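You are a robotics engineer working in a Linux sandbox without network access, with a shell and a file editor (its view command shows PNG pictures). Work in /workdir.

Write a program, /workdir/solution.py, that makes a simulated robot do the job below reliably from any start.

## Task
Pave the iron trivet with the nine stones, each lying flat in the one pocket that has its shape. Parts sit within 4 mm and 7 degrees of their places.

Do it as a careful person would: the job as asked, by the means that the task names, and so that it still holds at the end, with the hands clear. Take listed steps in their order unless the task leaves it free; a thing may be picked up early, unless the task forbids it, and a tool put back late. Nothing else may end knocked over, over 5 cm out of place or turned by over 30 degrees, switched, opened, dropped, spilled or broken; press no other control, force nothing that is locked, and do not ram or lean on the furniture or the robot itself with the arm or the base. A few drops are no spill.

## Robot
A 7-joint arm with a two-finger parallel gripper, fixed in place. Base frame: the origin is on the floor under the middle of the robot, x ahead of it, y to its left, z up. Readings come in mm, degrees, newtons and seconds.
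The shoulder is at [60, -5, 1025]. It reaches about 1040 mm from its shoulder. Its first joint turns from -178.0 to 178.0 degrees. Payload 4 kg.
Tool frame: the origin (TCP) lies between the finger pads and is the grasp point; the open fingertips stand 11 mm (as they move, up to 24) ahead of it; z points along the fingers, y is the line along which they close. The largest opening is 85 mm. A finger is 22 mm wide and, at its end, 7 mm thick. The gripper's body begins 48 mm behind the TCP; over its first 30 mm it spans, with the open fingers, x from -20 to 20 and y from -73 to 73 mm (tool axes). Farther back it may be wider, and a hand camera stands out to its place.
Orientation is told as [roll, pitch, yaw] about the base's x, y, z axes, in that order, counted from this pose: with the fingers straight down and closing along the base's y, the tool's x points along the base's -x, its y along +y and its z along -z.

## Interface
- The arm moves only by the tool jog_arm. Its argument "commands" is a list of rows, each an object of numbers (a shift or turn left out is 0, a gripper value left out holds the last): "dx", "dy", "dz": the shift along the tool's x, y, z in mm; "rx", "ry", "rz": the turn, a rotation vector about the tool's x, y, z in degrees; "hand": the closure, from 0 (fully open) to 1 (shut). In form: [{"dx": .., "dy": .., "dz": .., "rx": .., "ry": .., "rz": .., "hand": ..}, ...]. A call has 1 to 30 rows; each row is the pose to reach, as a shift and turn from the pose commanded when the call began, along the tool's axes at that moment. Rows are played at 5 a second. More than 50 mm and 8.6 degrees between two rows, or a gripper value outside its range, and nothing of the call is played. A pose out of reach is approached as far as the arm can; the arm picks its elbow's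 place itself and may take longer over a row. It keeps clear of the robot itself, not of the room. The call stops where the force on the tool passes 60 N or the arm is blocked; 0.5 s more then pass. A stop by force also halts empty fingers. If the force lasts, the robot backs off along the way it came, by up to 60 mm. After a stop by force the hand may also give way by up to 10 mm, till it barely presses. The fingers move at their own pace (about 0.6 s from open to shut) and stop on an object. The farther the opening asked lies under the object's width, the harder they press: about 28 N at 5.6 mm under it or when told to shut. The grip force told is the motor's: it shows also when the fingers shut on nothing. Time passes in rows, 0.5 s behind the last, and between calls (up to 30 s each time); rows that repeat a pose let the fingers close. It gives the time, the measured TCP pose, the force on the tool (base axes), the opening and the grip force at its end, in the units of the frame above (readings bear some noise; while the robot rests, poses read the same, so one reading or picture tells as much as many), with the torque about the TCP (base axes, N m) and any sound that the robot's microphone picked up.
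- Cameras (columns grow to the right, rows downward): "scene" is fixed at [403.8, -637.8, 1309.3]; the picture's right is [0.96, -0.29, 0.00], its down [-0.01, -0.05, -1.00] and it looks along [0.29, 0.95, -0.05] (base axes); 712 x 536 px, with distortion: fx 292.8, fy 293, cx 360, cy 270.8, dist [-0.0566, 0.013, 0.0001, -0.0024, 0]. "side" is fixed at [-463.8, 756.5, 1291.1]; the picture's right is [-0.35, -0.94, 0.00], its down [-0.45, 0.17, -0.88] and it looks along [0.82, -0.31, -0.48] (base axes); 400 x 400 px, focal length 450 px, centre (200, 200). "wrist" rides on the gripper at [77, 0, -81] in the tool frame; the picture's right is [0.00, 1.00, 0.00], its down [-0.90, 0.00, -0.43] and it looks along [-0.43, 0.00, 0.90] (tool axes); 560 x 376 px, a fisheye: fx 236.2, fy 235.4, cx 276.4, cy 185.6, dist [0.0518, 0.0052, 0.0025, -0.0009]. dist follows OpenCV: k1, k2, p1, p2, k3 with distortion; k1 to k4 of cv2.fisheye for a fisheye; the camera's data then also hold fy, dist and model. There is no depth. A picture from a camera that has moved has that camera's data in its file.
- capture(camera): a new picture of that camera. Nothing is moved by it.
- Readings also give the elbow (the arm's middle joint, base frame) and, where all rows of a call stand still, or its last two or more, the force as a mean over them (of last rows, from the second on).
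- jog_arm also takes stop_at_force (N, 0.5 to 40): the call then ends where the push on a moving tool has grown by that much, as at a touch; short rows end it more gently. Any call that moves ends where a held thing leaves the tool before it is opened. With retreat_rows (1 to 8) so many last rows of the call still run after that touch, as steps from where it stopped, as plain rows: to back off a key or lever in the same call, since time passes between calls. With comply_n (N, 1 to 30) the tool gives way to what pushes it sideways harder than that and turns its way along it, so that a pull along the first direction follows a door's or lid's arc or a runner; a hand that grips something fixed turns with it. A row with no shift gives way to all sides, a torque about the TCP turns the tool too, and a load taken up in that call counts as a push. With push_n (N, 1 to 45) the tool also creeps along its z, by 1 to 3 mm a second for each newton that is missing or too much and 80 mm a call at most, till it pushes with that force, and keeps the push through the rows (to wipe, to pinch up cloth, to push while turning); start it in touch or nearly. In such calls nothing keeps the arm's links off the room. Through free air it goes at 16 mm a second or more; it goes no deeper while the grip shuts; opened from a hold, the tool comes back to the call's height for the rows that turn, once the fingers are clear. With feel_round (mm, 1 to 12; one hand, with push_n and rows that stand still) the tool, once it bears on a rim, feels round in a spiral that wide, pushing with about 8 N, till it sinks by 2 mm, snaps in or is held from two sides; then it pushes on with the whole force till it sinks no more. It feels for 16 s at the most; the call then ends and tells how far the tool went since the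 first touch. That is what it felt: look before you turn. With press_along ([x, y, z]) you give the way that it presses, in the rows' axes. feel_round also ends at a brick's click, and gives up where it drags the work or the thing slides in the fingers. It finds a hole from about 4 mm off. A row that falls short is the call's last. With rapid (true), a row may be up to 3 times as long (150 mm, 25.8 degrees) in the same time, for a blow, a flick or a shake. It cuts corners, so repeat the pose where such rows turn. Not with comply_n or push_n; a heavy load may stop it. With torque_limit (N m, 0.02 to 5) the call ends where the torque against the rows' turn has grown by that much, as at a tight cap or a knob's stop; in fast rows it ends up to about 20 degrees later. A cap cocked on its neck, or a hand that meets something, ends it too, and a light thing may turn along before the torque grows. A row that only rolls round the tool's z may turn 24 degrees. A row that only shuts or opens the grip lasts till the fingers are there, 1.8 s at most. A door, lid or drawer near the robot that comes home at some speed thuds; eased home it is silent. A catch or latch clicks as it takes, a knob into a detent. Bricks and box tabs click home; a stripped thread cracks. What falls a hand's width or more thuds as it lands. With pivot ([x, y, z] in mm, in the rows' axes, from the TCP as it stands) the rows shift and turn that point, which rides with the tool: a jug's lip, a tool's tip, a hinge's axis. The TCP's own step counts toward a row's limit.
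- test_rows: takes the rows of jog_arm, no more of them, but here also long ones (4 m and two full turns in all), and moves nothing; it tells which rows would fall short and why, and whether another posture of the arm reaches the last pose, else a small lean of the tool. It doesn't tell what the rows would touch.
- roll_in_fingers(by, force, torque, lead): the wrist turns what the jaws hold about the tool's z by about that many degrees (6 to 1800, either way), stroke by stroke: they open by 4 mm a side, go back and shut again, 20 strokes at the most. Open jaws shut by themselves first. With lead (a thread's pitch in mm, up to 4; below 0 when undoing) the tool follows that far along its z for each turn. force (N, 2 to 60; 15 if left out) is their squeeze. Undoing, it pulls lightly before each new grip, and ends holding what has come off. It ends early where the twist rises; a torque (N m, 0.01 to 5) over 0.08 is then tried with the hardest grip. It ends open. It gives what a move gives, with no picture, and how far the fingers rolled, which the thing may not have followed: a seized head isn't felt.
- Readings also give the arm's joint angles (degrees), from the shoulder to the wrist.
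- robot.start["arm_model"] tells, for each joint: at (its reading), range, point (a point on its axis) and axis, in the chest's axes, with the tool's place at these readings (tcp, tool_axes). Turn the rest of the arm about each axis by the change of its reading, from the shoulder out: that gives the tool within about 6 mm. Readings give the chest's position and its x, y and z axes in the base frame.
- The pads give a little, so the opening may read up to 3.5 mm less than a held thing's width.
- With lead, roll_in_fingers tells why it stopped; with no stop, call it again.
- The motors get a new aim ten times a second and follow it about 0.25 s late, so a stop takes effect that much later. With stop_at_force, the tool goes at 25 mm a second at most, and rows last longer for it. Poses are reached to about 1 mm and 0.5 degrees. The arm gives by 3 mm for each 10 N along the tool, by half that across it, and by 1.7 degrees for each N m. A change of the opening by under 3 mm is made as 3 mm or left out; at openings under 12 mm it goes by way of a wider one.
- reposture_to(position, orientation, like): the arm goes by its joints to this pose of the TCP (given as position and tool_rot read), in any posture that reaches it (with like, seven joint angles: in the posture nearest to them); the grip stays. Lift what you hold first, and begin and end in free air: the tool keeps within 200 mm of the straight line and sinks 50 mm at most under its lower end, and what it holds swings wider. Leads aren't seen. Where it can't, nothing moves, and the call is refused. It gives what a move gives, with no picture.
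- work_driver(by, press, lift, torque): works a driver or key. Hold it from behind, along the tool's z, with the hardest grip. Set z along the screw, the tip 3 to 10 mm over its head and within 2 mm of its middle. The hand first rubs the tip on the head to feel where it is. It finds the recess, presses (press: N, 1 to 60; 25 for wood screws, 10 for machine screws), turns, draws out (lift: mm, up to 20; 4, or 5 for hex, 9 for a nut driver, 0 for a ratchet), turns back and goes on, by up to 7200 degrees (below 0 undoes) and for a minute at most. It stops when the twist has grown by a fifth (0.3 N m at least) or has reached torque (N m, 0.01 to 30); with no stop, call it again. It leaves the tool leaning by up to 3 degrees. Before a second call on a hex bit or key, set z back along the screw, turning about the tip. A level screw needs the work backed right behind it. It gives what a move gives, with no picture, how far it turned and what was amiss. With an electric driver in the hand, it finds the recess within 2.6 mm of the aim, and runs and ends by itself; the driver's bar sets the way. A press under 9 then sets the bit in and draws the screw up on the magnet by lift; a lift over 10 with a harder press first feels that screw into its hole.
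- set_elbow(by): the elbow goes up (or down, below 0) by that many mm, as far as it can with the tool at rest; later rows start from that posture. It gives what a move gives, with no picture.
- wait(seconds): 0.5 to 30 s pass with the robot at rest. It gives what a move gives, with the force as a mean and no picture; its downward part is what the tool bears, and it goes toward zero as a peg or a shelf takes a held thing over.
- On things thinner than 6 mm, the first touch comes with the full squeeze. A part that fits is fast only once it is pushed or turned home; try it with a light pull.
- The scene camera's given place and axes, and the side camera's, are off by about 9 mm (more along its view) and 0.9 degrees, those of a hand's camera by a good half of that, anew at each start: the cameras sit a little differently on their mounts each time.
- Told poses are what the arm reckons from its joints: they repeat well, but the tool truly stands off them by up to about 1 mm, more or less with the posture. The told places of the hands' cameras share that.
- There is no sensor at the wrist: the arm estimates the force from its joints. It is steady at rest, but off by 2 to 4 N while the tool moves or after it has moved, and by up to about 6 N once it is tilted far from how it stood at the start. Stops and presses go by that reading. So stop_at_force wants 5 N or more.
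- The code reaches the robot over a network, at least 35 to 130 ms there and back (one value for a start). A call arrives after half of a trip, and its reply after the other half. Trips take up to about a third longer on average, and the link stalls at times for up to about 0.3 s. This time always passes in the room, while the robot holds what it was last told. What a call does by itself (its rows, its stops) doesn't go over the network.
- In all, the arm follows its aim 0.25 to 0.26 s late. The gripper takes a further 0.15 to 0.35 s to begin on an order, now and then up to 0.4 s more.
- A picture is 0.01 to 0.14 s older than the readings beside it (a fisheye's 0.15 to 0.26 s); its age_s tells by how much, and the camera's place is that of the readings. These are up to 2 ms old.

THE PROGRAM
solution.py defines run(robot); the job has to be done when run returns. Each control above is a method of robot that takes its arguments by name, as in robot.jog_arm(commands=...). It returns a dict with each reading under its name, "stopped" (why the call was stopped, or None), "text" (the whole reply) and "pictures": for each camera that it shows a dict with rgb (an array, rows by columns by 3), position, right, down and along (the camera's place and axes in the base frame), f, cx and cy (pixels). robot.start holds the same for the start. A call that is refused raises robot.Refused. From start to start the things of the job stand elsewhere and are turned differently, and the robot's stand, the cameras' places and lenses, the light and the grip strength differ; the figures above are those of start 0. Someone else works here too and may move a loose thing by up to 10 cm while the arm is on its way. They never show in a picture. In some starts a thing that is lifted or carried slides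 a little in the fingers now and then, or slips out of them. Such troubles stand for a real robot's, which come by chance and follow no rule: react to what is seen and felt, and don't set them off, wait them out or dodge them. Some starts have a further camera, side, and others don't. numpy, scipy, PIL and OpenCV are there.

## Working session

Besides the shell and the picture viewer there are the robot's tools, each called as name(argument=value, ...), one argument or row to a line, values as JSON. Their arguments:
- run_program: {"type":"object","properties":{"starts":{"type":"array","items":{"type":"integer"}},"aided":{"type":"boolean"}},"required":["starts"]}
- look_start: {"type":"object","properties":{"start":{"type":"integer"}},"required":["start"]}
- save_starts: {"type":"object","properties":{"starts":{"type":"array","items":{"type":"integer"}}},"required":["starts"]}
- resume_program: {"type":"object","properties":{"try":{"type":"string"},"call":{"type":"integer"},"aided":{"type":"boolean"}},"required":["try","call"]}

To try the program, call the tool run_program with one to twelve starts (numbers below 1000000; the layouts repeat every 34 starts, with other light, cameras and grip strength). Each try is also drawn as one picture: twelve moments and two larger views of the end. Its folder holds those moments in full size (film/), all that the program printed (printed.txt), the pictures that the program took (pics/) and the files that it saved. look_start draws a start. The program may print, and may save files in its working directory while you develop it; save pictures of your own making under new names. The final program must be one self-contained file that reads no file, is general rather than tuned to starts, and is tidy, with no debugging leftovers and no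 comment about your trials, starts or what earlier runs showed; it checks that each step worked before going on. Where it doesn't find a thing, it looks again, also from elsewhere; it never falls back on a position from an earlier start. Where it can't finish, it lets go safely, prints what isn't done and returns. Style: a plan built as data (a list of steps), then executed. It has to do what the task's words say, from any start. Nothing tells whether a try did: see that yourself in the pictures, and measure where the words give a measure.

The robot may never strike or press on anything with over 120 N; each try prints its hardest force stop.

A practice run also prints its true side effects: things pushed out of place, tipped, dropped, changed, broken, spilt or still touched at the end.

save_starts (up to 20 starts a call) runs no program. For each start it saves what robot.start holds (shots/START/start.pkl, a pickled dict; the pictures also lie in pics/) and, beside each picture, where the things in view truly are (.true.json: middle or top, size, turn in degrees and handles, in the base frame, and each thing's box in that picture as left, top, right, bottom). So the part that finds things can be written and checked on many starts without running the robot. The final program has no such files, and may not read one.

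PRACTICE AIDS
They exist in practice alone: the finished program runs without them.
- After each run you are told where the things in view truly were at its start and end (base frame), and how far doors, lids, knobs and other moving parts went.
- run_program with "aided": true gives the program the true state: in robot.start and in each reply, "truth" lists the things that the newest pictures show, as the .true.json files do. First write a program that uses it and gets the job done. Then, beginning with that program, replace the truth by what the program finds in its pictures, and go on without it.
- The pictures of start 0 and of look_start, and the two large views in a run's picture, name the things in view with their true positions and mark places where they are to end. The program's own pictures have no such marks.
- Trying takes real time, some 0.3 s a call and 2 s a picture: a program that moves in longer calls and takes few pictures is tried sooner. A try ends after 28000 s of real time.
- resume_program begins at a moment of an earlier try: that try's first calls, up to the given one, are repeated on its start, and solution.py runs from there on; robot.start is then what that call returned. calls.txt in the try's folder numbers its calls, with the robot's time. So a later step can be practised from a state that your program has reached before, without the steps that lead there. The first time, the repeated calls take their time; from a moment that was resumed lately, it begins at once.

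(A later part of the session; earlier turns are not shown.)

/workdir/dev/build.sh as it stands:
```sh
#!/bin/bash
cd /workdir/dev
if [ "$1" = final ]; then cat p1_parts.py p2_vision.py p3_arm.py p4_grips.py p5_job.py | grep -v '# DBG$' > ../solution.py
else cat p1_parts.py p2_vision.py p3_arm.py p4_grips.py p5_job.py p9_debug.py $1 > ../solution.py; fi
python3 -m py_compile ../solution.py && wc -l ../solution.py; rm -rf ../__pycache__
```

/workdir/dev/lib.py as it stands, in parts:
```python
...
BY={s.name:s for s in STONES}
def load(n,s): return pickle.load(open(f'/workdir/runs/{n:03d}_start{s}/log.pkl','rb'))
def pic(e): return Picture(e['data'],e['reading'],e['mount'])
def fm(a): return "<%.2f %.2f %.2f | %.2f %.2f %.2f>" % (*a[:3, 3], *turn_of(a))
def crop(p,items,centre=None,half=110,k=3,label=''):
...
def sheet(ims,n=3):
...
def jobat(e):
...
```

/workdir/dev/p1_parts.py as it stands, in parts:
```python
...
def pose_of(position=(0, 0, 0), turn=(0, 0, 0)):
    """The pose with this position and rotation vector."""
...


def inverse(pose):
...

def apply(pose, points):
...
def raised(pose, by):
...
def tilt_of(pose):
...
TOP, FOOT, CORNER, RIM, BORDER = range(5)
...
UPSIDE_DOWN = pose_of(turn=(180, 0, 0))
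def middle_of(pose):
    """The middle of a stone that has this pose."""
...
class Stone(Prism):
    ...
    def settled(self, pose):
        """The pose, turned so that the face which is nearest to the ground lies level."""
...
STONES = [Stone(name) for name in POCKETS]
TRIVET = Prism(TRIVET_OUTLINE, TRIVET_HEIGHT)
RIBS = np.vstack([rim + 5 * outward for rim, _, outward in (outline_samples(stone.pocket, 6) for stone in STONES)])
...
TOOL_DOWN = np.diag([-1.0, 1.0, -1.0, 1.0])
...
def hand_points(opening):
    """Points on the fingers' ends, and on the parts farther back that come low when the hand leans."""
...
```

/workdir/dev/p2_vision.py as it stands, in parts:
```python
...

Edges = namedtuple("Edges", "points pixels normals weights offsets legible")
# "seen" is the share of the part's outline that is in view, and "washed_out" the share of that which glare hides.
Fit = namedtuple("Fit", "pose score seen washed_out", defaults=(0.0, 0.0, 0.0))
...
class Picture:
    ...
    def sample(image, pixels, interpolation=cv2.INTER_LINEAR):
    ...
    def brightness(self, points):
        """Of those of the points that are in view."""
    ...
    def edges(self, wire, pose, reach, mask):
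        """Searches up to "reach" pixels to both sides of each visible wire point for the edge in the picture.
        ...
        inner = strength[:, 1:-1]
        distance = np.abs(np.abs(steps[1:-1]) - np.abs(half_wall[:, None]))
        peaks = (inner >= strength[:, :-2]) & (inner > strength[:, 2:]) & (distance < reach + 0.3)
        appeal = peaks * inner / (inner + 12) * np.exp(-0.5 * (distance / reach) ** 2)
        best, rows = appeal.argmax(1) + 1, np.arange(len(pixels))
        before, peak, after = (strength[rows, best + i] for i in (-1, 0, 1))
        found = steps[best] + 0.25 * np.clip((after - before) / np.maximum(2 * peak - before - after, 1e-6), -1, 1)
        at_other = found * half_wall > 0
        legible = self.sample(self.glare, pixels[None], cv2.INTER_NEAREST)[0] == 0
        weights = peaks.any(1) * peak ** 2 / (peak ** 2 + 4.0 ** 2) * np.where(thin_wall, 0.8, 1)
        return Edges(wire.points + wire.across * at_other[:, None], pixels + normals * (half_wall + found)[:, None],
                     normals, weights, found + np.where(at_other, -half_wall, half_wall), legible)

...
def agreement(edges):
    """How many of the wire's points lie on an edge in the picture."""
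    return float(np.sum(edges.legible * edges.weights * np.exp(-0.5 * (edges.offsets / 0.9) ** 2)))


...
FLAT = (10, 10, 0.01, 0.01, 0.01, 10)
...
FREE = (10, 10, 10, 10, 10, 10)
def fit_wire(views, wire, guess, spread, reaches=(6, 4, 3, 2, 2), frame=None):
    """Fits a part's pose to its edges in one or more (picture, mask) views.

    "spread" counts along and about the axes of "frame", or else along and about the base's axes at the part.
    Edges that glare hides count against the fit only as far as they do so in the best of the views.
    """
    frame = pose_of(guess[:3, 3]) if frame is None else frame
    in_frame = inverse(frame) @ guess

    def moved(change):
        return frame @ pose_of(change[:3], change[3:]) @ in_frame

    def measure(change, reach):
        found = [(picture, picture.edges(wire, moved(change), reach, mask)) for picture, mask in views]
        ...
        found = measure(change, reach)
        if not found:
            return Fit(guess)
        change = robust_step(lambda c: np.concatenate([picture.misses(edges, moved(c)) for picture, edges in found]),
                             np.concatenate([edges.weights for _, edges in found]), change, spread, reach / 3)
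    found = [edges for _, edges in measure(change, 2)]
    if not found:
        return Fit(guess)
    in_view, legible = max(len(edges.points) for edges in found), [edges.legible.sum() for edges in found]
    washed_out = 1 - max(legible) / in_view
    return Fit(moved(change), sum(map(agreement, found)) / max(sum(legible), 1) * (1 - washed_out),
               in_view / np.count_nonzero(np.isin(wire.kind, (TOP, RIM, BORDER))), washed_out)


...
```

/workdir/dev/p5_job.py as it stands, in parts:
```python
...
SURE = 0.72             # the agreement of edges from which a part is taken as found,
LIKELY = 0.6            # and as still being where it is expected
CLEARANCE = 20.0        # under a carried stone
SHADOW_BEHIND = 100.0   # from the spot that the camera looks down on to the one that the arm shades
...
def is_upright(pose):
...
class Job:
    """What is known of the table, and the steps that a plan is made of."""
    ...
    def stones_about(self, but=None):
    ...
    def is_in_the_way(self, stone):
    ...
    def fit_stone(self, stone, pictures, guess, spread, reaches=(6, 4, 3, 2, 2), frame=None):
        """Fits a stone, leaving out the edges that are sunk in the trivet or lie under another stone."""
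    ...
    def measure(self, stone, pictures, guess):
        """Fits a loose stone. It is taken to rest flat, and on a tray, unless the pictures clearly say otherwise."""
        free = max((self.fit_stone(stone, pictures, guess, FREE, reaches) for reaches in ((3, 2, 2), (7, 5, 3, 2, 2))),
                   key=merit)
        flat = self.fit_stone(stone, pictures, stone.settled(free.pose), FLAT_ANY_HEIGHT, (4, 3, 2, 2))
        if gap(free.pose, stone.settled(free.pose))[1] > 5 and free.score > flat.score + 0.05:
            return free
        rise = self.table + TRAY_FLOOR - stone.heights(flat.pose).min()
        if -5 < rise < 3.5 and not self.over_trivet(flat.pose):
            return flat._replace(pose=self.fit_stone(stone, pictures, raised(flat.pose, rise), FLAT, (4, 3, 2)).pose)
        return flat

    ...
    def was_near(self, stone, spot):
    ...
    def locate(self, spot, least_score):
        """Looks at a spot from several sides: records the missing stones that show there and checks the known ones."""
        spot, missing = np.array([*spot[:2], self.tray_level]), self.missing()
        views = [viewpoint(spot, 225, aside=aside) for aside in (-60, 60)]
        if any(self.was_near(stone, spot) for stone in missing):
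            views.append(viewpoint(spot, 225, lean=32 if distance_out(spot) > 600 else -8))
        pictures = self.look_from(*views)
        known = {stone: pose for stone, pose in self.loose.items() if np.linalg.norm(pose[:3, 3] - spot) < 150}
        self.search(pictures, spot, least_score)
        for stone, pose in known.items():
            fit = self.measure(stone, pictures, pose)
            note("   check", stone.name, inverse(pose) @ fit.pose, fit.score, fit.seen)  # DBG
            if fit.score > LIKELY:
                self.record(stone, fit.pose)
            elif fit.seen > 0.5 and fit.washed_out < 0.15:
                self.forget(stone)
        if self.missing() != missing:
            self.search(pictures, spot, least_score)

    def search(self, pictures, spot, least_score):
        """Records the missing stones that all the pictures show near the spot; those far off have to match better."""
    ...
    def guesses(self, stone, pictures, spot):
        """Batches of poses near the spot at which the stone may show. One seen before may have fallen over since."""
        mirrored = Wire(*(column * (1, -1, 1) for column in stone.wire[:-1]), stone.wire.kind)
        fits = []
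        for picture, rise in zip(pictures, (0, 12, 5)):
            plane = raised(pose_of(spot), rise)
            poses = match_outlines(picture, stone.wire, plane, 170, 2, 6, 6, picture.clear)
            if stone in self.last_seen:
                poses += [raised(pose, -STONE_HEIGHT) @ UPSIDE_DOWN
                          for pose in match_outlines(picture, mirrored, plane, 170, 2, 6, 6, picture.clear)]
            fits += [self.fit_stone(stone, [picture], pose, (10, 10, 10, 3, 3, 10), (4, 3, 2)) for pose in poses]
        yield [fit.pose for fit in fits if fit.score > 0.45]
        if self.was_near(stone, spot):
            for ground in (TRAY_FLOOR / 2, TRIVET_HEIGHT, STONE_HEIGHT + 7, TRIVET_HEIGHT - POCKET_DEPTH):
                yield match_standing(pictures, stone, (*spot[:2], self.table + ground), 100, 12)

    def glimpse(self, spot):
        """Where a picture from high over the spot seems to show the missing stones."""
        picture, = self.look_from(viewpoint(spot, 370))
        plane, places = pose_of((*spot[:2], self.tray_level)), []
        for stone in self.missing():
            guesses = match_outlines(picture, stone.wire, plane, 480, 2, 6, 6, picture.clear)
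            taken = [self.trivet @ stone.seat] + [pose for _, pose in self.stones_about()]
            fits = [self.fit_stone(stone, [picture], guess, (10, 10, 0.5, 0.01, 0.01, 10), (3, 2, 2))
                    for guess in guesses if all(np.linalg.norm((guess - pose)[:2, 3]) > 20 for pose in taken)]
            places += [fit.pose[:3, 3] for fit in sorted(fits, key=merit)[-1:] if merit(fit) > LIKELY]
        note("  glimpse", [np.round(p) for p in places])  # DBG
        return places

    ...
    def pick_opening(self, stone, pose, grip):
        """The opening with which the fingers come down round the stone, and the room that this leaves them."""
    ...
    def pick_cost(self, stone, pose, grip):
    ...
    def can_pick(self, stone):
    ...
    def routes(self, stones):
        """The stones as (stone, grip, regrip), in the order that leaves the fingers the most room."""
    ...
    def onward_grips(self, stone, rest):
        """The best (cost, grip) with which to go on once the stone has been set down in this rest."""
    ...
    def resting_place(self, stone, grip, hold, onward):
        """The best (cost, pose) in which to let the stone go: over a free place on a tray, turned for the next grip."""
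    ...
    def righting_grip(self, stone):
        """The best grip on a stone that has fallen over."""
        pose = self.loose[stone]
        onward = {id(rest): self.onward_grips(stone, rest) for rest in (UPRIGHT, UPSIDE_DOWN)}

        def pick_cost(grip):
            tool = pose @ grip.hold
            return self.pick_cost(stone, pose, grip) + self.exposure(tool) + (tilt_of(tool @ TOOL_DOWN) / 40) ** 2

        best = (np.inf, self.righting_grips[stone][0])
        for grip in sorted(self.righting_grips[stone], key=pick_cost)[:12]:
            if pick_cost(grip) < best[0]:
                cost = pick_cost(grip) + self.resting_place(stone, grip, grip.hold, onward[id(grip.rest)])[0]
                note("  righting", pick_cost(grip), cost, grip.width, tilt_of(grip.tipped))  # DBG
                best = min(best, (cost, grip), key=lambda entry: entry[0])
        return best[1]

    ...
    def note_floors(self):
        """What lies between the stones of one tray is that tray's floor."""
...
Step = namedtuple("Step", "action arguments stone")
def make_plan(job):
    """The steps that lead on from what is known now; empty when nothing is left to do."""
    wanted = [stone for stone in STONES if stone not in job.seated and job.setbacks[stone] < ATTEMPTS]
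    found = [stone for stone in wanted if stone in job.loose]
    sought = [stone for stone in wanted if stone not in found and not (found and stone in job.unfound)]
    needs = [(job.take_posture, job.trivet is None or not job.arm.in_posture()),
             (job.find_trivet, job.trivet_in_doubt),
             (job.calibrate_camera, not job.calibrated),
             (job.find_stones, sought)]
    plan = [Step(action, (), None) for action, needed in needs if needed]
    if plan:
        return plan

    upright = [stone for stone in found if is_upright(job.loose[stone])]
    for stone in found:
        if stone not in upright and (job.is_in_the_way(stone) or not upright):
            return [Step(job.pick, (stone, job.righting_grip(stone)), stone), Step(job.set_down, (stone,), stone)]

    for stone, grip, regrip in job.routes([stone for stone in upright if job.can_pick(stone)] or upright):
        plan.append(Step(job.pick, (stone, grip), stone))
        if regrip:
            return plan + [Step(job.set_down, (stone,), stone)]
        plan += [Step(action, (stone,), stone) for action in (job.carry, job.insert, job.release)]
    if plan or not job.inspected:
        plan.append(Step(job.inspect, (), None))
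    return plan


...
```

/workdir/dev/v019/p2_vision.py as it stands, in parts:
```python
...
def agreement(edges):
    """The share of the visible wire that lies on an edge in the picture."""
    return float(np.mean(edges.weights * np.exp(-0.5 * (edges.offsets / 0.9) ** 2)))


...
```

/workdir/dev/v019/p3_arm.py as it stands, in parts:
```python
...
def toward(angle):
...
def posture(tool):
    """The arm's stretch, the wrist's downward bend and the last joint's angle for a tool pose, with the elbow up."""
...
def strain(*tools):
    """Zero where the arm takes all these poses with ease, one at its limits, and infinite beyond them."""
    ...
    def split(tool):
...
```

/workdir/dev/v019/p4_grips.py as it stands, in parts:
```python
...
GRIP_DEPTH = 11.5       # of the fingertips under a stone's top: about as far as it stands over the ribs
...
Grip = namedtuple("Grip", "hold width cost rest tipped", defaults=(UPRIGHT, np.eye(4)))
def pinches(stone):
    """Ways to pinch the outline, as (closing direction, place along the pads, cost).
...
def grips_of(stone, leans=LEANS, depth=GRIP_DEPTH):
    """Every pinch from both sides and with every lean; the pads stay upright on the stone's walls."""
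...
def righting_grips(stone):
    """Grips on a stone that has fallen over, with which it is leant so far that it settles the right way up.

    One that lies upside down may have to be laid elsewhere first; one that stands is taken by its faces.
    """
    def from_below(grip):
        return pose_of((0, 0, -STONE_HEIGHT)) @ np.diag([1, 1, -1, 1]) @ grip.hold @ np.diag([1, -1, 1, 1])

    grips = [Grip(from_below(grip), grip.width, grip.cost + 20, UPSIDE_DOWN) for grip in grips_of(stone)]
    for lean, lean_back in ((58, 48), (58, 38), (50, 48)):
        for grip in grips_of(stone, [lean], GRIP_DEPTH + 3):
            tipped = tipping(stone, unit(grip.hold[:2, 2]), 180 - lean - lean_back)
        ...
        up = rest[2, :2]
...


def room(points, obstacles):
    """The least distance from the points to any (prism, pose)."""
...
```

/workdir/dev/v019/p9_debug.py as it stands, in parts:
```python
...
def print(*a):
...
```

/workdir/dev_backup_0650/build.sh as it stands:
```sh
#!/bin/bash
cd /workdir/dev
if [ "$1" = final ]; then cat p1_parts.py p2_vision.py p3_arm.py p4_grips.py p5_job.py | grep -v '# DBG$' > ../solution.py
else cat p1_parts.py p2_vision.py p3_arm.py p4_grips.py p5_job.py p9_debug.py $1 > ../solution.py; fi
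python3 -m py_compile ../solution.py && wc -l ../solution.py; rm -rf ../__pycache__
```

```bash
cd /workdir/dev && python3 - <<'E'
def sub(f,a,b):
    s=open(f).read(); assert s.count(a)==1,(f,s.count(a),a); open(f,'w').write(s.replace(a,b))
V='p2_vision.py'
sub(V,'''"points pixels normals weights offsets legible")''','''"points pixels normals weights offsets washed_out")''')
sub(V,'''        legible = self.sample(self.glare, pixels[None], cv2.INTER_NEAREST)[0] == 0
''','''        washed_out = self.sample(self.glare, pixels[None], cv2.INTER_NEAREST)[0] > 0
''')
sub(V,'''half_wall, half_wall), legible)''','''half_wall, half_wall), washed_out)''')
sub(V,'''    """How many of the wire's points lie on an edge in the picture."""
    return float(np.sum(edges.legible * edges.weights * np.exp(-0.5 * (edges.offsets / 0.9) ** 2)))''',
'''    """The share of the visible wire that lies on an edge in the picture."""
    return float(np.mean(edges.weights * np.exp(-0.5 * (edges.offsets / 0.9) ** 2)))''')
sub(V,'''    Edges that glare hides count against the fit only as far as they do so in the best of the views.
''','')
sub(V,'''    in_view, legible = max(len(edges.points) for edges in found), [edges.legible.sum() for edges in found]
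    washed_out = 1 - max(legible) / in_view
    return Fit(moved(change), sum(map(agreement, found)) / max(sum(legible), 1) * (1 - washed_out),
               in_view / np.count_nonzero(np.isin(wire.kind, (TOP, RIM, BORDER))), washed_out)
''','''    counts = [len(edges.points) for edges in found]
    return Fit(moved(change), np.average([agreement(edges) for edges in found], weights=counts),
               max(counts) / np.count_nonzero(np.isin(wire.kind, (TOP, RIM, BORDER))),
               np.concatenate([edges.washed_out for edges in found]).mean())
''')
J='p5_job.py'
sub(J,'''            return flat._replace(pose=self.fit_stone(stone, pictures, raised(flat.pose, rise), FLAT, (4, 3, 2)).pose)
''','''            pose = self.fit_stone(stone, pictures, raised(flat.pose, rise), FLAT, (4, 3, 2)).pose
            if flat.washed_out > GLARE:
                flat = max((self.fit_stone(stone, [picture], pose, FLAT, (2,)) for picture in pictures), key=merit)
            return flat._replace(pose=pose)
''')
sub(J,'''        """Fits a loose stone. It is taken to rest flat, and on a tray, unless the pictures clearly say otherwise."""
''','''        """Fits a loose stone. It is taken to rest flat, and on a tray, unless the pictures clearly say otherwise.

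        Where there is glare on a tray, the clearest of the pictures tells how well the stone matches.
        """
''')
sub(J,'''fit.washed_out < 0.15:''','''fit.washed_out < GLARE:''')
sub(J,'''CLEARANCE = 20.0 ''','''GLARE = 0.08            # the washed-out share of an outline from which a poor match proves nothing
CLEARANCE = 20.0 ''')
E
./build.sh; awk 'length>120 && !/DBG$/' p[1-5]_*.py
cat > /tmp/g4.py <<'E'
exec(open('/workdir/dev/lib.py').read())
import builtins
TRUE={'grey block':(643,155),'beige corner':(713,227),'grey corner':(555,238),'brown shield':(626,309),'beige long':(293,671),'grey trapezium':(226,594),'brown corner':(190,688),'brown wedge':(89,710),'beige centre':(152,788)}
for run in (25,20):
    L=load(run,33)
    for i in range(10,(44 if run==25 else 25)):
        a,b=L[i],L[i+1]; pa,pb=np.array(a['data']['position']),np.array(b['data']['position'])
        if abs(pa[2]-1007)>6 or abs(pb[2]-1007)>6 or abs(np.linalg.norm(pa-pb)-120)>6 or a['held'] or a['seated']: continue
        ps=[pic(a),pic(b)]; j=jobat(a); j.loose={}; j.seated={}
        spot=(ps[0].camera[:3,3]+ps[1].camera[:3,3])/2; spot[2]=j.tray_level
        j.search(ps,spot,0.65)
        print(run,i,spot[:2].round(),[(s.name,'%.2f'%j.measure(s,ps,p).score,'' if np.linalg.norm(p[:2,3]-TRUE[s.name])<7 else 'FALSE %s %d'%(p[:3,3].round(),tilt_of(p))) for s,p in j.stones_about()])
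E
timeout 560 python3 /tmp/g4.py | sed "s/, '')/)/g; s/'//g" | cut -c1-230
```

```text
1678 ../solution.py
25 10 [633. 313.] [(grey corner, 0.88), (brown shield, 0.85)]
25 12 [192. 698.] [(brown wedge, 0.92), (brown corner, 0.88), (grey trapezium, 0.88), (beige long, 0.88), (beige centre, 0.85)]
25 15 [295. 678.] [(grey trapezium, 0.91), (brown corner, 0.91), (beige long, 0.86), (beige centre, 0.89)]
25 20 [234. 604.] [(brown corner, 0.88), (beige long, 0.84), (grey trapezium, 0.83), (brown wedge, 0.90)]
25 23 [357. 768.] [(beige long, 0.89), (grey trapezium, 0.91)]
25 25 [682. 255.] [(grey corner, 0.83), (grey block, 0.83), (brown shield, 0.77)]
25 31 [574. 343.] [(grey corner, 0.84), (brown shield, 0.82)]
25 34 [290. 684.] [(grey trapezium, 0.92), (brown corner, 0.91), (beige long, 0.83), (beige centre, 0.87)]
25 36 [633. 437.] [(brown shield, 0.88)]
25 39 [691. 528.] []
25 41 [839. 265.] [(beige corner, 0.89)]
20 10 [632. 314.] [(grey corner, 0.89), (brown shield, 0.84)]
20 12 [192. 700.] [(brown wedge, 0.92), (beige centre, 0.90), (grey trapezium, 0.89), (beige long, 0.89), (brown corner, 0.88)]
20 15 [444. 469.] []
20 17 [294. 678.] [(grey trapezium, 0.92), (brown corner, 0.90), (beige long, 0.85), (beige centre, 0.86)]
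20 22 [430. 574.] [(beige long, 0.88)]
20 24 [697. 298.] [(brown shield, 0.86), (grey block, 0.90), (grey corner, 0.89), (beige corner, 0.82)]
```

```bash
cd /workdir/dev && ./build.sh x_drop.py
```

```text
1695 ../solution.py
```

run_program(
  starts=[33,146,109,175],
  aided=true,
)

```text
start 33: the program ran to its end; ended at 827 s after 429 calls; force stops 0; side effects: none; picture: runs/026_start33/film.png
truly, at the start (base frame, mm): iron trivet middle [413.0, 494.0, 769.0], turned -49.0 degrees; beige stone middle [295.0, 672.0, 775.0], turned 6.0 degrees; grey stone middle [225.0, 594.0, 775.0], turned 105.0 degrees; brown stone middle [190.0, 686.0, 775.0], turned 112.0 degrees; brown stone middle [90.0, 710.0, 775.0], turned 3.0 degrees; beige stone middle [150.0, 790.0, 775.0], turned 4.0 degrees; grey stone middle [642.0, 155.0, 775.0], turned -74.0 degrees; grey stone middle [553.0, 239.0, 775.0], turned -178.0 degrees; brown stone middle [626.0, 307.0, 775.0], turned 57.0 degrees; beige stone middle [713.0, 227.0, 775.0], turned 117.0 degrees; walnut stone tray middle [191.0, 691.0, 766.0], turned -40.0 degrees
truly, at the end (base frame, mm): iron trivet middle [413.0, 494.0, 769.0], turned -49.0 degrees; beige stone middle [331.0, 509.0, 779.0], turned -48.0 degrees; grey stone middle [355.0, 457.0, 779.0], turned -49.0 degrees; brown stone middle [406.0, 414.0, 779.0], turned -47.0 degrees; brown stone middle [384.0, 540.0, 779.0], turned -48.0 degrees; beige stone middle [399.0, 496.0, 779.0], turned -48.0 degrees; grey stone middle [452.0, 452.0, 779.0], turned -48.0 degrees; grey stone middle [414.0, 578.0, 779.0], turned -50.0 degrees; brown stone middle [451.0, 541.0, 779.0], turned -48.0 degrees; beige stone middle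 [497.0, 495.0, 779.0], turned -48.0 degrees; lighter safety catch middle [589.0, 626.0, 789.0], slid to 0.0 (shut 0.0, open 14.0); long candle lighter middle [616.0, 684.0, 772.0], turned -25.0 degrees; walnut stone tray middle [191.0, 691.0, 766.0], turned -40.0 degrees; sunset slide middle [689.0, 414.0, 761.0], turned -38.0 degrees; lighter button middle [607.0, 664.0, 789.0], slid to -0.0 (shut 0.0, open 3.0); beech stone tray middle [635.0, 233.0, 766.0], turned -43.0 degrees
truly, parts that move: lighter safety catch slides from 0 (shut) to 14 (open) mm: 0 at the start, 0 to 0 on the way, 0 at the end; lighter button slides from 0 (shut) to 3 (open) mm: -0 at the start, -0 to -0 on the way, -0 at the end; test key slides from 0 (shut) to 3 (open) mm: -0 at the start, -0 to -0 on the way, -0 at the end; white clock key slides from 0 (shut) to 3 (open) mm: -0 at the start, -0 to -0 on the way, -0 at the end; viewer switch turns from 0 (shut) to 44 (open) degrees: -0 at the start, -0 to -0 on the way, -0 at the end
grey corner: the stone slipped out of the fingers
brown shield: the stone slipped out of the fingers
brown shield: the stone slipped out of the fingers
beige corner: the stone slipped out of the fingers
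beige corner: the stone slipped out of the fingers
beige long: the stone slipped out of the fingers
beige long: the stone lies otherwise than it seemed to
beige centre: the stone slipped out of the fingers
grey block: the stone slipped out of the fingers
grey trapezium: the stone slipped out of the fingers
brown corner: the stone slipped out of the fingers
All nine stones lie in their pockets.

start 146: the program ran to its end; ended at 665 s after 399 calls; force stops 0; side effects: none; picture: runs/026_start146/film.png
truly, at the start (base frame, mm): iron trivet middle [434.0, 449.0, 769.0], turned -49.0 degrees; beige stone middle [324.0, 646.0, 775.0], turned 2.0 degrees; grey stone middle [249.0, 573.0, 775.0], turned 101.0 degrees; brown stone middle [220.0, 667.0, 775.0], turned 109.0 degrees; brown stone middle [122.0, 698.0, 775.0], turned 0.0 degrees; beige stone middle [187.0, 773.0, 775.0], turned 1.0 degrees; grey stone middle [642.0, 155.0, 775.0], turned -79.0 degrees; grey stone middle [563.0, 248.0, 775.0], turned 177.0 degrees; brown stone middle [642.0, 308.0, 775.0], turned 51.0 degrees; beige stone middle [721.0, 220.0, 775.0], turned 111.0 degrees; beech stone tray middle [643.0, 233.0, 766.0], turned -49.0 degrees
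truly, at the end (base frame, mm): iron trivet middle [434.0, 449.0, 769.0], turned -49.0 degrees; beige stone middle [353.0, 466.0, 779.0], turned -49.0 degrees; grey stone middle [377.0, 412.0, 779.0], turned -49.0 degrees; brown stone middle [426.0, 369.0, 779.0], turned -49.0 degrees; brown stone middle [405.0, 495.0, 779.0], turned -50.0 degrees; beige stone middle [420.0, 450.0, 779.0], turned -49.0 degrees; grey stone middle [472.0, 407.0, 779.0], turned -49.0 degrees; grey stone middle [436.0, 532.0, 779.0], turned -50.0 degrees; brown stone middle [474.0, 494.0, 779.0], turned -49.0 degrees; beige stone middle [518.0, 449.0, 779.0], turned -49.0 degrees; beech stone tray middle [643.0, 234.0, 766.0], turned -49.0 degrees; lighter safety catch middle [624.0, 590.0, 789.0], slid to 0.0 (shut 0.0, open 14.0); walnut stone tray middle [221.0, 671.0, 766.0], turned -44.0 degrees; long candle lighter middle [652.0, 649.0, 772.0], turned -25.0 degrees; sunset slide middle [725.0, 378.0, 761.0], turned -38.0 degrees; lighter button middle [642.0, 628.0, 789.0], slid to -0.0 (shut 0.0, open 3.0)
truly, parts that move: lighter safety catch slides from 0 (shut) to 14 (open) mm: 0 at the start, 0 to 0 on the way, 0 at the end; lighter button slides from 0 (shut) to 3 (open) mm: -0 at the start, -0 to -0 on the way, -0 at the end; test key slides from 0 (shut) to 3 (open) mm: -0 at the start, -0 to -0 on the way, -0 at the end
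grey corner: the stone slipped out of the fingers
brown wedge: the stone slipped out of the fingers
brown wedge: the stone slipped out of the fingers
brown wedge: the stone slipped out of the fingers
beige corner: the stone slipped out of the fingers
beige corner: the stone slipped out of the fingers
beige centre: the stone slipped out of the fingers
grey block: the stone slipped out of the fingers
grey trapezium: the stone slipped out of the fingers
grey trapezium: the stone slipped out of the fingers
brown corner: the stone slipped out of the fingers
All nine stones lie in their pockets.

start 109: the program ran to its end; ended at 1053 s after 498 calls; force stops 0; side effects: none; picture: runs/026_start109/film.png
truly, at the start (base frame, mm): iron trivet middle [327.0, 499.0, 769.0], turned -45.0 degrees; beige stone middle [212.0, 655.0, 775.0], turned 4.0 degrees; grey stone middle [140.0, 579.0, 775.0], turned 103.0 degrees; brown stone middle [107.0, 672.0, 775.0], turned 111.0 degrees; brown stone middle [8.0, 700.0, 775.0], turned 2.0 degrees; beige stone middle [70.0, 777.0, 775.0], turned 3.0 degrees; grey stone middle [511.0, 234.0, 775.0], turned -75.0 degrees; grey stone middle [424.0, 320.0, 775.0], turned -179.0 degrees; brown stone middle [498.0, 386.0, 775.0], turned 56.0 degrees; beige stone middle [584.0, 305.0, 775.0], turned 116.0 degrees; walnut stone tray middle [109.0, 677.0, 766.0], turned -42.0 degrees; beech stone tray middle [506.0, 312.0, 766.0], turned -45.0 degrees
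truly, at the end (base frame, mm): iron trivet middle [327.0, 499.0, 769.0], turned -45.0 degrees; beige stone middle [245.0, 510.0, 779.0], turned -45.0 degrees; grey stone middle [272.0, 459.0, 779.0], turned -45.0 degrees; brown stone middle [325.0, 419.0, 779.0], turned -45.0 degrees; brown stone middle [294.0, 544.0, 779.0], turned -45.0 degrees; beige stone middle [313.0, 498.0, 779.0], turned -45.0 degrees; grey stone middle [379.0, 470.0, 788.0], turned -52.0 degrees; grey stone middle [323.0, 581.0, 779.0], turned -45.0 degrees; brown stone middle [362.0, 547.0, 779.0], turned -46.0 degrees; beige stone middle [411.0, 505.0, 779.0], turned -45.0 degrees; walnut stone tray middle [109.0, 677.0, 766.0], turned -42.0 degrees; yellow duster middle [255.0, 834.0, 763.0], its own corners [[347.0, 850.0, 761.0], [342.0, 854.0, 763.0], [340.0, 851.0, 764.0], [341.0, 846.0, 766.0]], 27% lying open; test key middle [116.0, 983.0, 785.0], slid to -0.0 (shut 0.0, open 3.0); battery tester middle [120.0, 1011.0, 776.0], turned -53.0 degrees; brass candle snuffer middle [441.0, 784.0, 782.0], turned 127.0 degrees
truly, parts that move: lighter safety catch slides from 0 (shut) to 14 (open) mm: 0 at the start, 0 to 0 on the way, 0 at the end; lighter button slides from 0 (shut) to 3 (open) mm: -0 at the start, -0 to -0 on the way, -0 at the end; test key slides from 0 (shut) to 3 (open) mm: -0 at the start, -0 to -0 on the way, -0 at the end
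brown shield: the stone slipped out of the fingers
brown wedge: the stone slipped out of the fingers
grey corner: the stone slipped out of the fingers
grey block: the stone slipped out of the fingers
grey block: the stone slipped out of the fingers
grey block: the stone slipped out of the fingers
grey block: the stone is not where it was
grey block: not found
grey block: not found
Not in their pockets: grey block

start 175: the program ran to its end; ended at 742 s after 414 calls; force stops 0; side effects: none; picture: runs/026_start175/film.png
truly, at the start (base frame, mm): iron trivet middle [666.0, 7.0, 769.0], turned -102.0 degrees; beige stone middle [674.0, 223.0, 775.0], turned -46.0 degrees; grey stone middle [569.0, 231.0, 775.0], turned 52.0 degrees; brown stone middle [621.0, 315.0, 775.0], turned 60.0 degrees; brown stone middle [579.0, 410.0, 775.0], turned -49.0 degrees; beige stone middle [678.0, 410.0, 775.0], turned -48.0 degrees; grey stone middle [561.0, -388.0, 775.0], turned -115.0 degrees; grey stone middle [551.0, -266.0, 775.0], turned 141.0 degrees; brown stone middle [650.0, -263.0, 775.0], turned 16.0 degrees; beige stone middle [663.0, -381.0, 775.0], turned 76.0 degrees
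truly, at the end (base frame, mm): iron trivet middle [666.0, 7.0, 769.0], turned -102.0 degrees; beige stone middle [630.0, 82.0, 779.0], turned -102.0 degrees; grey stone middle [602.0, 31.0, 779.0], turned -102.0 degrees; brown stone middle [598.0, -36.0, 779.0], turned -102.0 degrees; brown stone middle [685.0, 59.0, 779.0], turned -102.0 degrees; beige stone middle [658.0, 19.0, 779.0], turned -101.0 degrees; grey stone middle [656.0, -48.0, 779.0], turned -102.0 degrees; grey stone middle [733.0, 57.0, 779.0], turned -103.0 degrees; brown stone middle [726.0, 4.0, 779.0], turned -101.0 degrees; beige stone middle [718.0, -59.0, 779.0], turned -102.0 degrees; lighter safety catch middle [859.0, -24.0, 789.0], slid to 0.0 (shut 0.0, open 14.0); long candle lighter middle [919.0, -2.0, 772.0], turned -70.0 degrees; lighter button middle [898.0, -9.0, 789.0], slid to -0.0 (shut 0.0, open 3.0); walnut stone tray middle [625.0, 317.0, 766.0], turned -93.0 degrees; sunset slide middle [780.0, -245.0, 761.0], turned -83.0 degrees; beech stone tray middle [608.0, -325.0, 766.0], turned -85.0 degrees
truly, parts that move: lighter safety catch slides from 0 (shut) to 14 (open) mm: 0 at the start, 0 to 0 on the way, 0 at the end; lighter button slides from 0 (shut) to 3 (open) mm: -0 at the start, -0 to -0 on the way, -0 at the end; test key slides from 0 (shut) to 3 (open) mm: -0 at the start, -0 to -0 on the way, -0 at the end
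grey corner: the stone slipped out of the fingers
grey corner: the stone slipped out of the fingers
brown shield: the stone slipped out of the fingers
brown wedge: the stone slipped out of the fingers
brown wedge: the stone slipped out of the fingers
beige long: the stone slipped out of the fingers
grey trapezium: the stone slipped out of the fingers
grey block: the stone slipped out of the fingers
grey block: the stone slipped out of the fingers
brown corner: the stone slipped out of the fingers
All nine stones lie in their pockets.
```

```bash
cd /workdir/dev && grep -n "grey block\|\*\*" ../runs/026_start109/notes.txt | sed -n '/test drop\|slipped/,$p' | tail -n +1 | grep -n "" | sed -n '/pick grey block/,$p' | cut -d: -f2- | cut -c1-125 | head -24; awk '/\[pic/{p=$2} /grey block: the stone is not where/{print "pic",p}' ../runs/026_start109/notes.txt
cat > /tmp/g5.py <<'E'
exec(open('/workdir/dev/lib.py').read())
import subprocess
k=int(subprocess.getoutput("awk '/\\[pic/{p=$2} /grey block: the stone is not where/{print p}' /workdir/runs/026_start109/notes.txt").strip(']\n'))
L=load(26,109); s=BY['grey block']; ims=[]
for i in range(k-3,k+5):
    e=L[i];p=pic(e);j=jobat(e); j.is_bare_iron=lambda *a:False; j.loose.pop(s,None)
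    f=j.measure(s,[p],pose_of((379,470,797),(0,0,-52))); m=middle_of(f.pose); ribs=apply(j.trivet,RIBS)
    fa=p.brightness((apply(f.pose,s.skin)+m)/2); ir=p.brightness(ribs[np.linalg.norm((ribs-m)[:,:2],axis=1)<55])
    print(i,p.camera[:3,3].round(),fm(f.pose),'%.2f'%f.score,len(fa),len(ir),np.median(fa).round(),np.percentile(ir,[10,30,50]).round())
    ims.append(crop(p,[(s,f.pose,(0,255,0))],half=90,k=2,label=str(i)))
sheet(ims,4)
E
python3 /tmp/g5.py
```

```text
270:pick grey block 328.10 [98.80 45.40 41.70 97.70 -18.90 34.80 -44.10] [58.19 0.52 0.00]
276:_dcarry grey block 339.60 [41.60 41.10 24.00 91.10 -20.00 52.20 8.20]
278:** grey block: the stone slipped out of the fingers
286:  search [367.33, 461.07, 783.32] grey block [[0.79 180] [0.92 0] [0.92 0] [0.92 0]]
287:   found grey block <398.11 440.48 796.88 | 0.00 0.00 -49.04> False 0.92
288:pick grey block 352.80 [62.20 44.10 12.70 61.60 -8.10 83.20 5.20] [58.19 0.52 0.00]
294:_dcarry grey block 365.00 [59.50 44.90 13.10 80.30 -11.20 56.10 0.50]
296:** grey block: the stone slipped out of the fingers
304:  search [367.59, 460.74, 783.32] grey block [[0.79 169] [0.91 11] [0.91 11] [0.93 11]]
305:   found grey block <369.08 462.58 792.56 | 10.51 -3.78 -47.07> False 0.93
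306:pick grey block 377.40 [60.60 43.80 9.40 61.70 -6.00 82.70 4.10] [58.19 0.52 0.00]
311:** grey block: the stone slipped out of the fingers
319:  search [369.11, 460.68, 783.32] grey block [[0.49 180] [0.50 0] [0.55 180] [0.59 0]]
320:  search [369.11, 460.68, 783.32] grey block [[0.31 90] [0.37 90]]
321:  search [369.11, 460.68, 783.32] grey block [[0.38 90] [0.39 90] [0.39 90] [0.43 88]]
322:  search [369.11, 460.68, 783.32] grey block [[0.41 95] [0.42 90] [0.44 97] [0.46 83]]
323:  search [369.11, 460.68, 783.32] grey block [[0.37 90] [0.38 90] [0.38 90] [0.39 90]]
328:  search [682.48, 422.53, 783.32] grey block [[0.52 9] [0.52 17] [0.52 180] [0.57 172]]
335:  search [698.22, 413.57, 783.32] grey block [[0.52 170] [0.53 0] [0.53 180] [0.54 172]]
340:  search [369.11, 460.68, 783.32] grey block [[0.52 0] [0.52 180] [0.54 180] [0.59 0]]
341:  search [369.11, 460.68, 783.32] grey block [[0.35 90] [0.39 90]]
342:  search [369.11, 460.68, 783.32] grey block [[0.39 90] [0.39 90] [0.39 90] [0.40 90]]
343:  search [369.11, 460.68, 783.32] grey block [[0.39 84] [0.39 85] [0.44 97] [0.46 83]]
344:  search [369.11, 460.68, 783.32] grey block [[0.39 90] [0.39 90] [0.42 90] [0.42 99]]
pic 117]
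114 [338. 651. 999.] <376.57 473.10 797.54 | -0.00 0.00 -43.18> 0.61 0 45 nan [46. 56. 63.]
115 [435. 520. 892.] <377.92 471.28 795.67 | -0.00 0.00 -57.03> 0.27 50 73 127.0 [19. 30. 52.]
116 [437. 434. 979.] <382.69 471.40 803.84 | 7.38 2.07 -53.33> 0.69 50 71 140.0 [40. 56. 62.]
117 [321. 513. 979.] <379.13 472.31 799.78 | -0.00 -0.00 -53.12> 0.62 50 74 136.0 [44. 55. 66.]
118 [ 324.  500. 1017.] <378.51 468.06 794.72 | 25.99 -8.05 -51.64> 0.85 50 72 140.0 [45. 53. 68.]
119 [430. 440. 998.] <382.95 470.84 800.85 | 0.00 -0.00 -51.81> 0.74 50 71 144.0 [41. 57. 63.]
120 [330. 508. 999.] <379.56 472.26 800.69 | -0.00 -0.00 -52.43> 0.68 50 74 144.0 [47. 56. 71.]
121 [ 425.  540. 1000.] <387.30 475.08 813.20 | -23.48 13.16 -49.70> 0.71 50 71 140.0 [32. 39. 56.]
numpy/_core/fromnumeric.py:3860: RuntimeWarning: Mean of empty slice.
  return _methods._mean(a, axis=axis, dtype=dtype,
numpy/_core/_methods.py:144: RuntimeWarning: invalid value encountered in divide
  ret = ret.dtype.type(ret / rcount)
```

View /tmp/v/a.jpg

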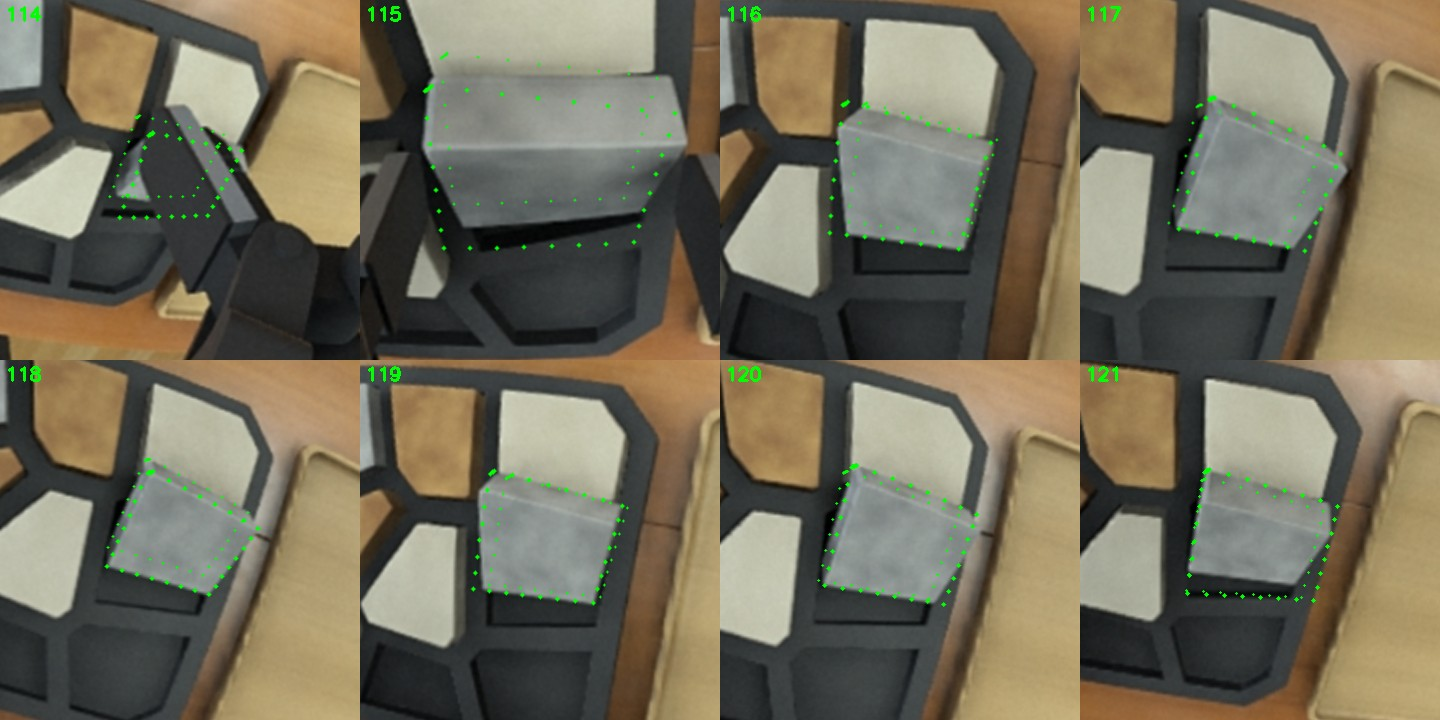

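```bash
cd /workdir/dev && python3 - <<'E'
def sub(f,a,b):
    s=open(f).read(); assert s.count(a)==1,(f,s.count(a),a); open(f,'w').write(s.replace(a,b))
J='p5_job.py'
sub(J,'''        if self.was_near(stone, spot):
            for ground in''','''        if self.was_near(stone, spot):
            nearby = sorted((fit for fit in fits if np.linalg.norm((fit.pose[:3, 3] - spot)[:2]) < 130), key=merit)
            yield self.leaning(stone, pictures, [fit.pose for fit in nearby[-8:]])
            for ground in''')
sub(J,'''    def glimpse(self, spot):''','''    def leaning(self, stone, pictures, poses):
        """The best poses near these at which the stone leans steeply, as with one edge down in a pocket."""
        fits = []
        for pose, side, tilt in itertools.product(poses, range(0, 360, 45), (20, 38)):
            middle = pose_of(middle_of(pose))
            guess = middle @ pose_of(turn=tilt * toward(side)) @ inverse(middle) @ stone.settled(pose)
            fits.append(self.fit_stone(stone, pictures, guess, FREE, (8, 6, 4, 3)))
        return [fit.pose for fit in sorted(fits, key=merit)[-5:]]

    def glimpse(self, spot):''')
E
./build.sh; awk 'length>120 && !/DBG$/' p[1-5]_*.py; sed -n 311,318p ../runs/026_start109/notes.txt | cut -c1-100
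cat > /tmp/g6.py <<'E'
exec(open('/workdir/dev/lib.py').read())
import time,subprocess
L=load(26,109); s=BY['grey block']
N=open('/workdir/runs/026_start109/notes.txt').read().split('\n')
sets=[]
for i,l in enumerate(N):
    if i>312 and l.startswith('  search') and all('[pic' in N[i-k] for k in (1,2,3)):
        sp=np.array(eval(l[l.index('['):l.index(']')+1]))
        sets.append(([int(N[i-k].split()[1][:-1]) for k in (3,2,1)],sp))
for idx,sp in sets[:6]:
    ps=[pic(L[i]) for i in idx]; j=jobat(L[idx[0]]); j.loose.pop(s,None); j.last_seen[s]=np.array([369,460,800.])
    if not j.was_near(s,sp): continue
    t=time.time(); j.search(ps,sp,SURE)
    print(idx,sp,'%.1fs'%(time.time()-t),(fm(j.loose[s]),middle_of(j.loose[s]),'%.2f'%j.measure(s,ps,j.loose[s]).score,j.can_pick(s),min(j.pick_cost(s,j.loose[s],g) for g in j.grips[s])) if s in j.loose else None)
E
python3 /tmp/g6.py
```

```text
1689 ../solution.py
** grey block: the stone slipped out of the fingers
find_trivet  390.20 [65.40 39.00 13.10 92.50 -10.10 39.60 -2.90]
  [pic 83]
  spot trivet <326.21 498.61 776.08 | -0.00 0.00 -45.23> 0.85 0.86
find_stones  392.20 [67.70 25.60 8.50 97.50 -5.40 45.30 4.90]
  [pic 84]
  [pic 85]
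  [pic 86]
[84, 85, 86] [369.11 460.68 783.32] 5.6s ('<377.33 468.56 796.25 | 31.56 -9.09 -52.60>', array([380.92, 472.4 , 787.74]), '0.85', False, np.float64(inf))
[95, 96, 97] [369.11 460.68 783.32] 5.5s ('<377.07 468.62 796.08 | 31.41 -9.06 -52.58>', array([380.64, 472.44, 787.56]), '0.85', False, np.float64(inf))
[102, 103, 104] [326.21 498.61 783.32] 5.7s ('<378.07 469.37 796.42 | 27.73 -8.01 -52.96>', array([381.26, 472.77, 787.58]), '0.85', True, np.float64(1.5077300826971576))
[119, 120, 121] [381.95 473.12 783.32] 5.2s ('<377.37 467.24 795.64 | 30.64 -8.70 -51.57>', array([380.81, 471.02, 787.04]), '0.89', False, np.float64(inf))
[130, 131, 132] [381.95 473.12 783.32] 5.4s ('<377.38 467.30 795.56 | 30.70 -8.71 -51.52>', array([380.82, 471.09, 786.97]), '0.88', False, np.float64(inf))
[137, 138, 139] [326.26 498.41 783.32] 5.9s ('<377.25 467.34 795.62 | 30.73 -9.20 -51.20>', array([380.75, 471.11, 787.05]), '0.87', False, np.float64(inf))
```

```bash
cd /workdir/dev && cat > /tmp/g7.py <<'E'
exec(open('/workdir/dev/lib.py').read())
L=load(26,109); s=BY['grey block']; j=jobat(L[84]); pose=pose_of((377.33,468.56,796.25),(31.56,-9.09,-52.6)); j.loose[s]=pose
print(tilt_of(pose),[x.name for x in j.seated],[(n.round(2),round(p,1),round(c,2)) for n,p,c in pinches(s)])
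for g in j.grips[s]:
    tool=pose@g.hold; op,sp=j.pick_opening(s,pose,g)
    pts=apply(tool,hand_points(op))
    if tilt_of(tool@TOOL_DOWN)<36: print('w%.0f c%.1f tilt %.0f strain %.1f spare %.1f'%(g.width,g.cost,tilt_of(tool@TOOL_DOWN),strain(tool,raised(tool,45)),sp),'trivet %.1f'%room(pts,[(TRIVET,raised(j.trivet,-4))]),'stones %.1f'%room(pts,j.stones_about(but=s)), np.round(posture(tool)))
E
python3 /tmp/g7.py | sed 's/np.float64//g' | head -24
```

```text
31.664739574104587 ['brown shield', 'brown wedge', 'grey corner', 'beige corner', 'beige long', 'beige centre'] [(array([1.  , 0.06]), (0.0), (0.52)), (array([-0.1,  1. ]), (0.0), (1.26))]
w58 c0.5 tilt 32 strain inf spare 3.0 trivet 7.3 stones 3.0 [ 404.   -6. -150.]
w58 c0.5 tilt 32 strain inf spare 3.0 trivet 7.3 stones 3.0 [404.  -6.  30.]
w58 c0.6 tilt 24 strain inf spare 3.3 trivet 12.0 stones 3.3 [443.  10. 144.]
w58 c0.8 tilt 17 strain inf spare 4.9 trivet 14.1 stones 4.9 [479.  22. 162.]
w58 c1.0 tilt 12 strain inf spare 6.2 trivet 15.4 stones 6.2 [505.  31. 166.]
w58 c1.3 tilt 8 strain inf spare 7.5 trivet 16.7 stones 7.5 [532.  40. 168.]
w58 c1.7 tilt 4 strain inf spare 8.7 trivet 17.9 stones 8.7 [558.  49. 170.]
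w58 c2.3 tilt 7 strain inf spare 8.2 trivet 17.3 stones 8.2 [595.  61. 171.]
w58 c3.1 tilt 14 strain inf spare 7.3 trivet 16.0 stones 7.3 [636.  75. 171.]
w50 c1.3 tilt 32 strain inf spare -3.7 trivet -3.7 stones 13.6 [403.  -6. -56.]
w50 c1.3 tilt 32 strain inf spare -3.7 trivet -3.7 stones 13.6 [403.  -6. 124.]
w50 c1.3 tilt 33 strain inf spare -3.7 trivet -3.7 stones 13.7 [ 393.   -9. -126.]
w50 c1.3 tilt 32 strain inf spare -2.7 trivet -2.7 stones 14.7 [420.   0. 159.]
w50 c1.5 tilt 36 strain inf spare -3.7 trivet -3.7 stones 13.8 [ 390.  -11. -148.]
w50 c1.5 tilt 33 strain inf spare -2.7 trivet -2.7 stones 13.3 [439.   7. 169.]
w50 c1.8 tilt 35 strain inf spare -2.8 trivet -2.8 stones 11.1 [455.  13. 172.]
```

```bash
cd /workdir/dev && python3 - <<'E'
def sub(f,a,b):
    s=open(f).read(); assert s.count(a)==1,(f,s.count(a),a); open(f,'w').write(s.replace(a,b))
G='p4_grips.py'
sub(G,'''    """Grips on a stone that has fallen over, with which it is leant so far that it settles the right way up.

    One that lies upside down may have to be laid elsewhere first; one that stands is taken by its faces.
    """''','''    """Grips on a stone that leans or has fallen over, with which it is let go so that it settles the right way up.

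    One that leans may need the hand leant backwards or a shallow grip. One that lies upside down may have to be
    laid elsewhere first; one that stands is taken by its faces.
    """''')
sub(G,'''    grips = [Grip(from_below(grip), grip.width, grip.cost + 20, UPSIDE_DOWN) for grip in grips_of(stone)]
''','''    grips = grips_of(stone, (-8, -16, -24))
    grips += [grip._replace(cost=grip.cost + 3) for grip in grips_of(stone, (-20, 0, 15, 30), GRIP_DEPTH - 4)]
    grips += [Grip(from_below(grip), grip.width, grip.cost + 20, UPSIDE_DOWN) for grip in grips_of(stone)]
''')
J='p5_job.py'
sub(J,'''        """The best grip on a stone that has fallen over."""''','''        """The best grip on a stone that has fallen over or lies awkwardly."""''')
sub(J,'''    upright = [stone for stone in found if is_upright(job.loose[stone])]
    for stone in found:
        if stone not in upright and (job.is_in_the_way(stone) or not upright):
            return [Step(job.pick, (stone, job.righting_grip(stone)), stone), Step(job.set_down, (stone,), stone)]

    for stone, grip, regrip in job.routes([stone for stone in upright if job.can_pick(stone)] or upright):
''','''    ready = [stone for stone in found if is_upright(job.loose[stone]) and job.can_pick(stone)]
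    awkward = [stone for stone in found if stone not in ready and (job.is_in_the_way(stone) or not ready)]
    for stone in awkward:
        grip = job.righting_grip(stone)
        if job.pick_cost(stone, job.loose[stone], grip) < np.inf or (stone is awkward[-1] and not ready):
            return [Step(job.pick, (stone, grip), stone), Step(job.set_down, (stone,), stone)]

    for stone, grip, regrip in job.routes(ready):
''')
E
grep -n "if grip.rest is UPRIGHT and (rest @ grip.hold)" p5_job.py; awk 'length>120 && !/DBG$/' p[1-5]_*.py
cat > /tmp/g8.py <<'E'
exec(open('/workdir/dev/lib.py').read())
L=load(26,109); s=BY['grey block']; e=L[83]; j=jobat(e); j.trivet_in_doubt=False
first=next(x for x in L if len(x['loose'])==9); k=jobat(first); k.note_floors(); j.floors=k.floors
pose=pose_of((377.33,468.56,796.25),(31.56,-9.09,-52.6)); j.loose[s]=pose
g=j.righting_grip(s); print(g.width,g.cost,j.pick_cost(s,pose,g),tilt_of(pose@g.hold@TOOL_DOWN),posture(pose@g.hold),j.resting_place(s,g,g.hold,j.onward_grips(s,g.rest))[0])
r=lambda a:'np.array(%r)'%np.asarray(a).tolist()
open('/workdir/dev/x_resume.py','w').write('''
_init = Job.__init__
def _dinit(self, robot):
    _init(self, robot)
    by = {s.name: s for s in STONES}
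    self.mount, self.trivet, self.calibrated = %s, %s, True
    self.loose = {%s}
    self.seated = {%s}
    self.floors = [%s]
    self.last_seen[by['grey block']] = np.array([369., 461., 800.])
Job.__init__ = _dinit
'''%(r(e['mount']),r(e['trivet']),', '.join('by[%r]: %s'%(n,r(p)) for n,p in e['loose'].items()),', '.join('by[%r]: %s'%(n,r(p)) for n,p in e['seated'].items()),', '.join(r(f)+'.astype("f4")' for f in j.floors)))
E
python3 /tmp/g8.py; ./build.sh x_resume.py; awk '$2>386 && $2<394' ../runs/026_start109/calls.txt
```

```text
426:                    if grip.rest is UPRIGHT and (rest @ grip.hold)[2, 2] < -0.45]
58.22177052671329 1.2497100382177364 1.2497100382177364 8.454519547275321 (np.float64(526.6235244097168), np.float64(38.371904762244746), np.float64(-12.142300791968353)) 0.5150161606667162
1705 ../solution.py
233 386.7 s jog_arm
234 388.5 s jog_arm
235 390.2 s jog_arm
236 392.2 s jog_arm
237 392.3 s capture
```

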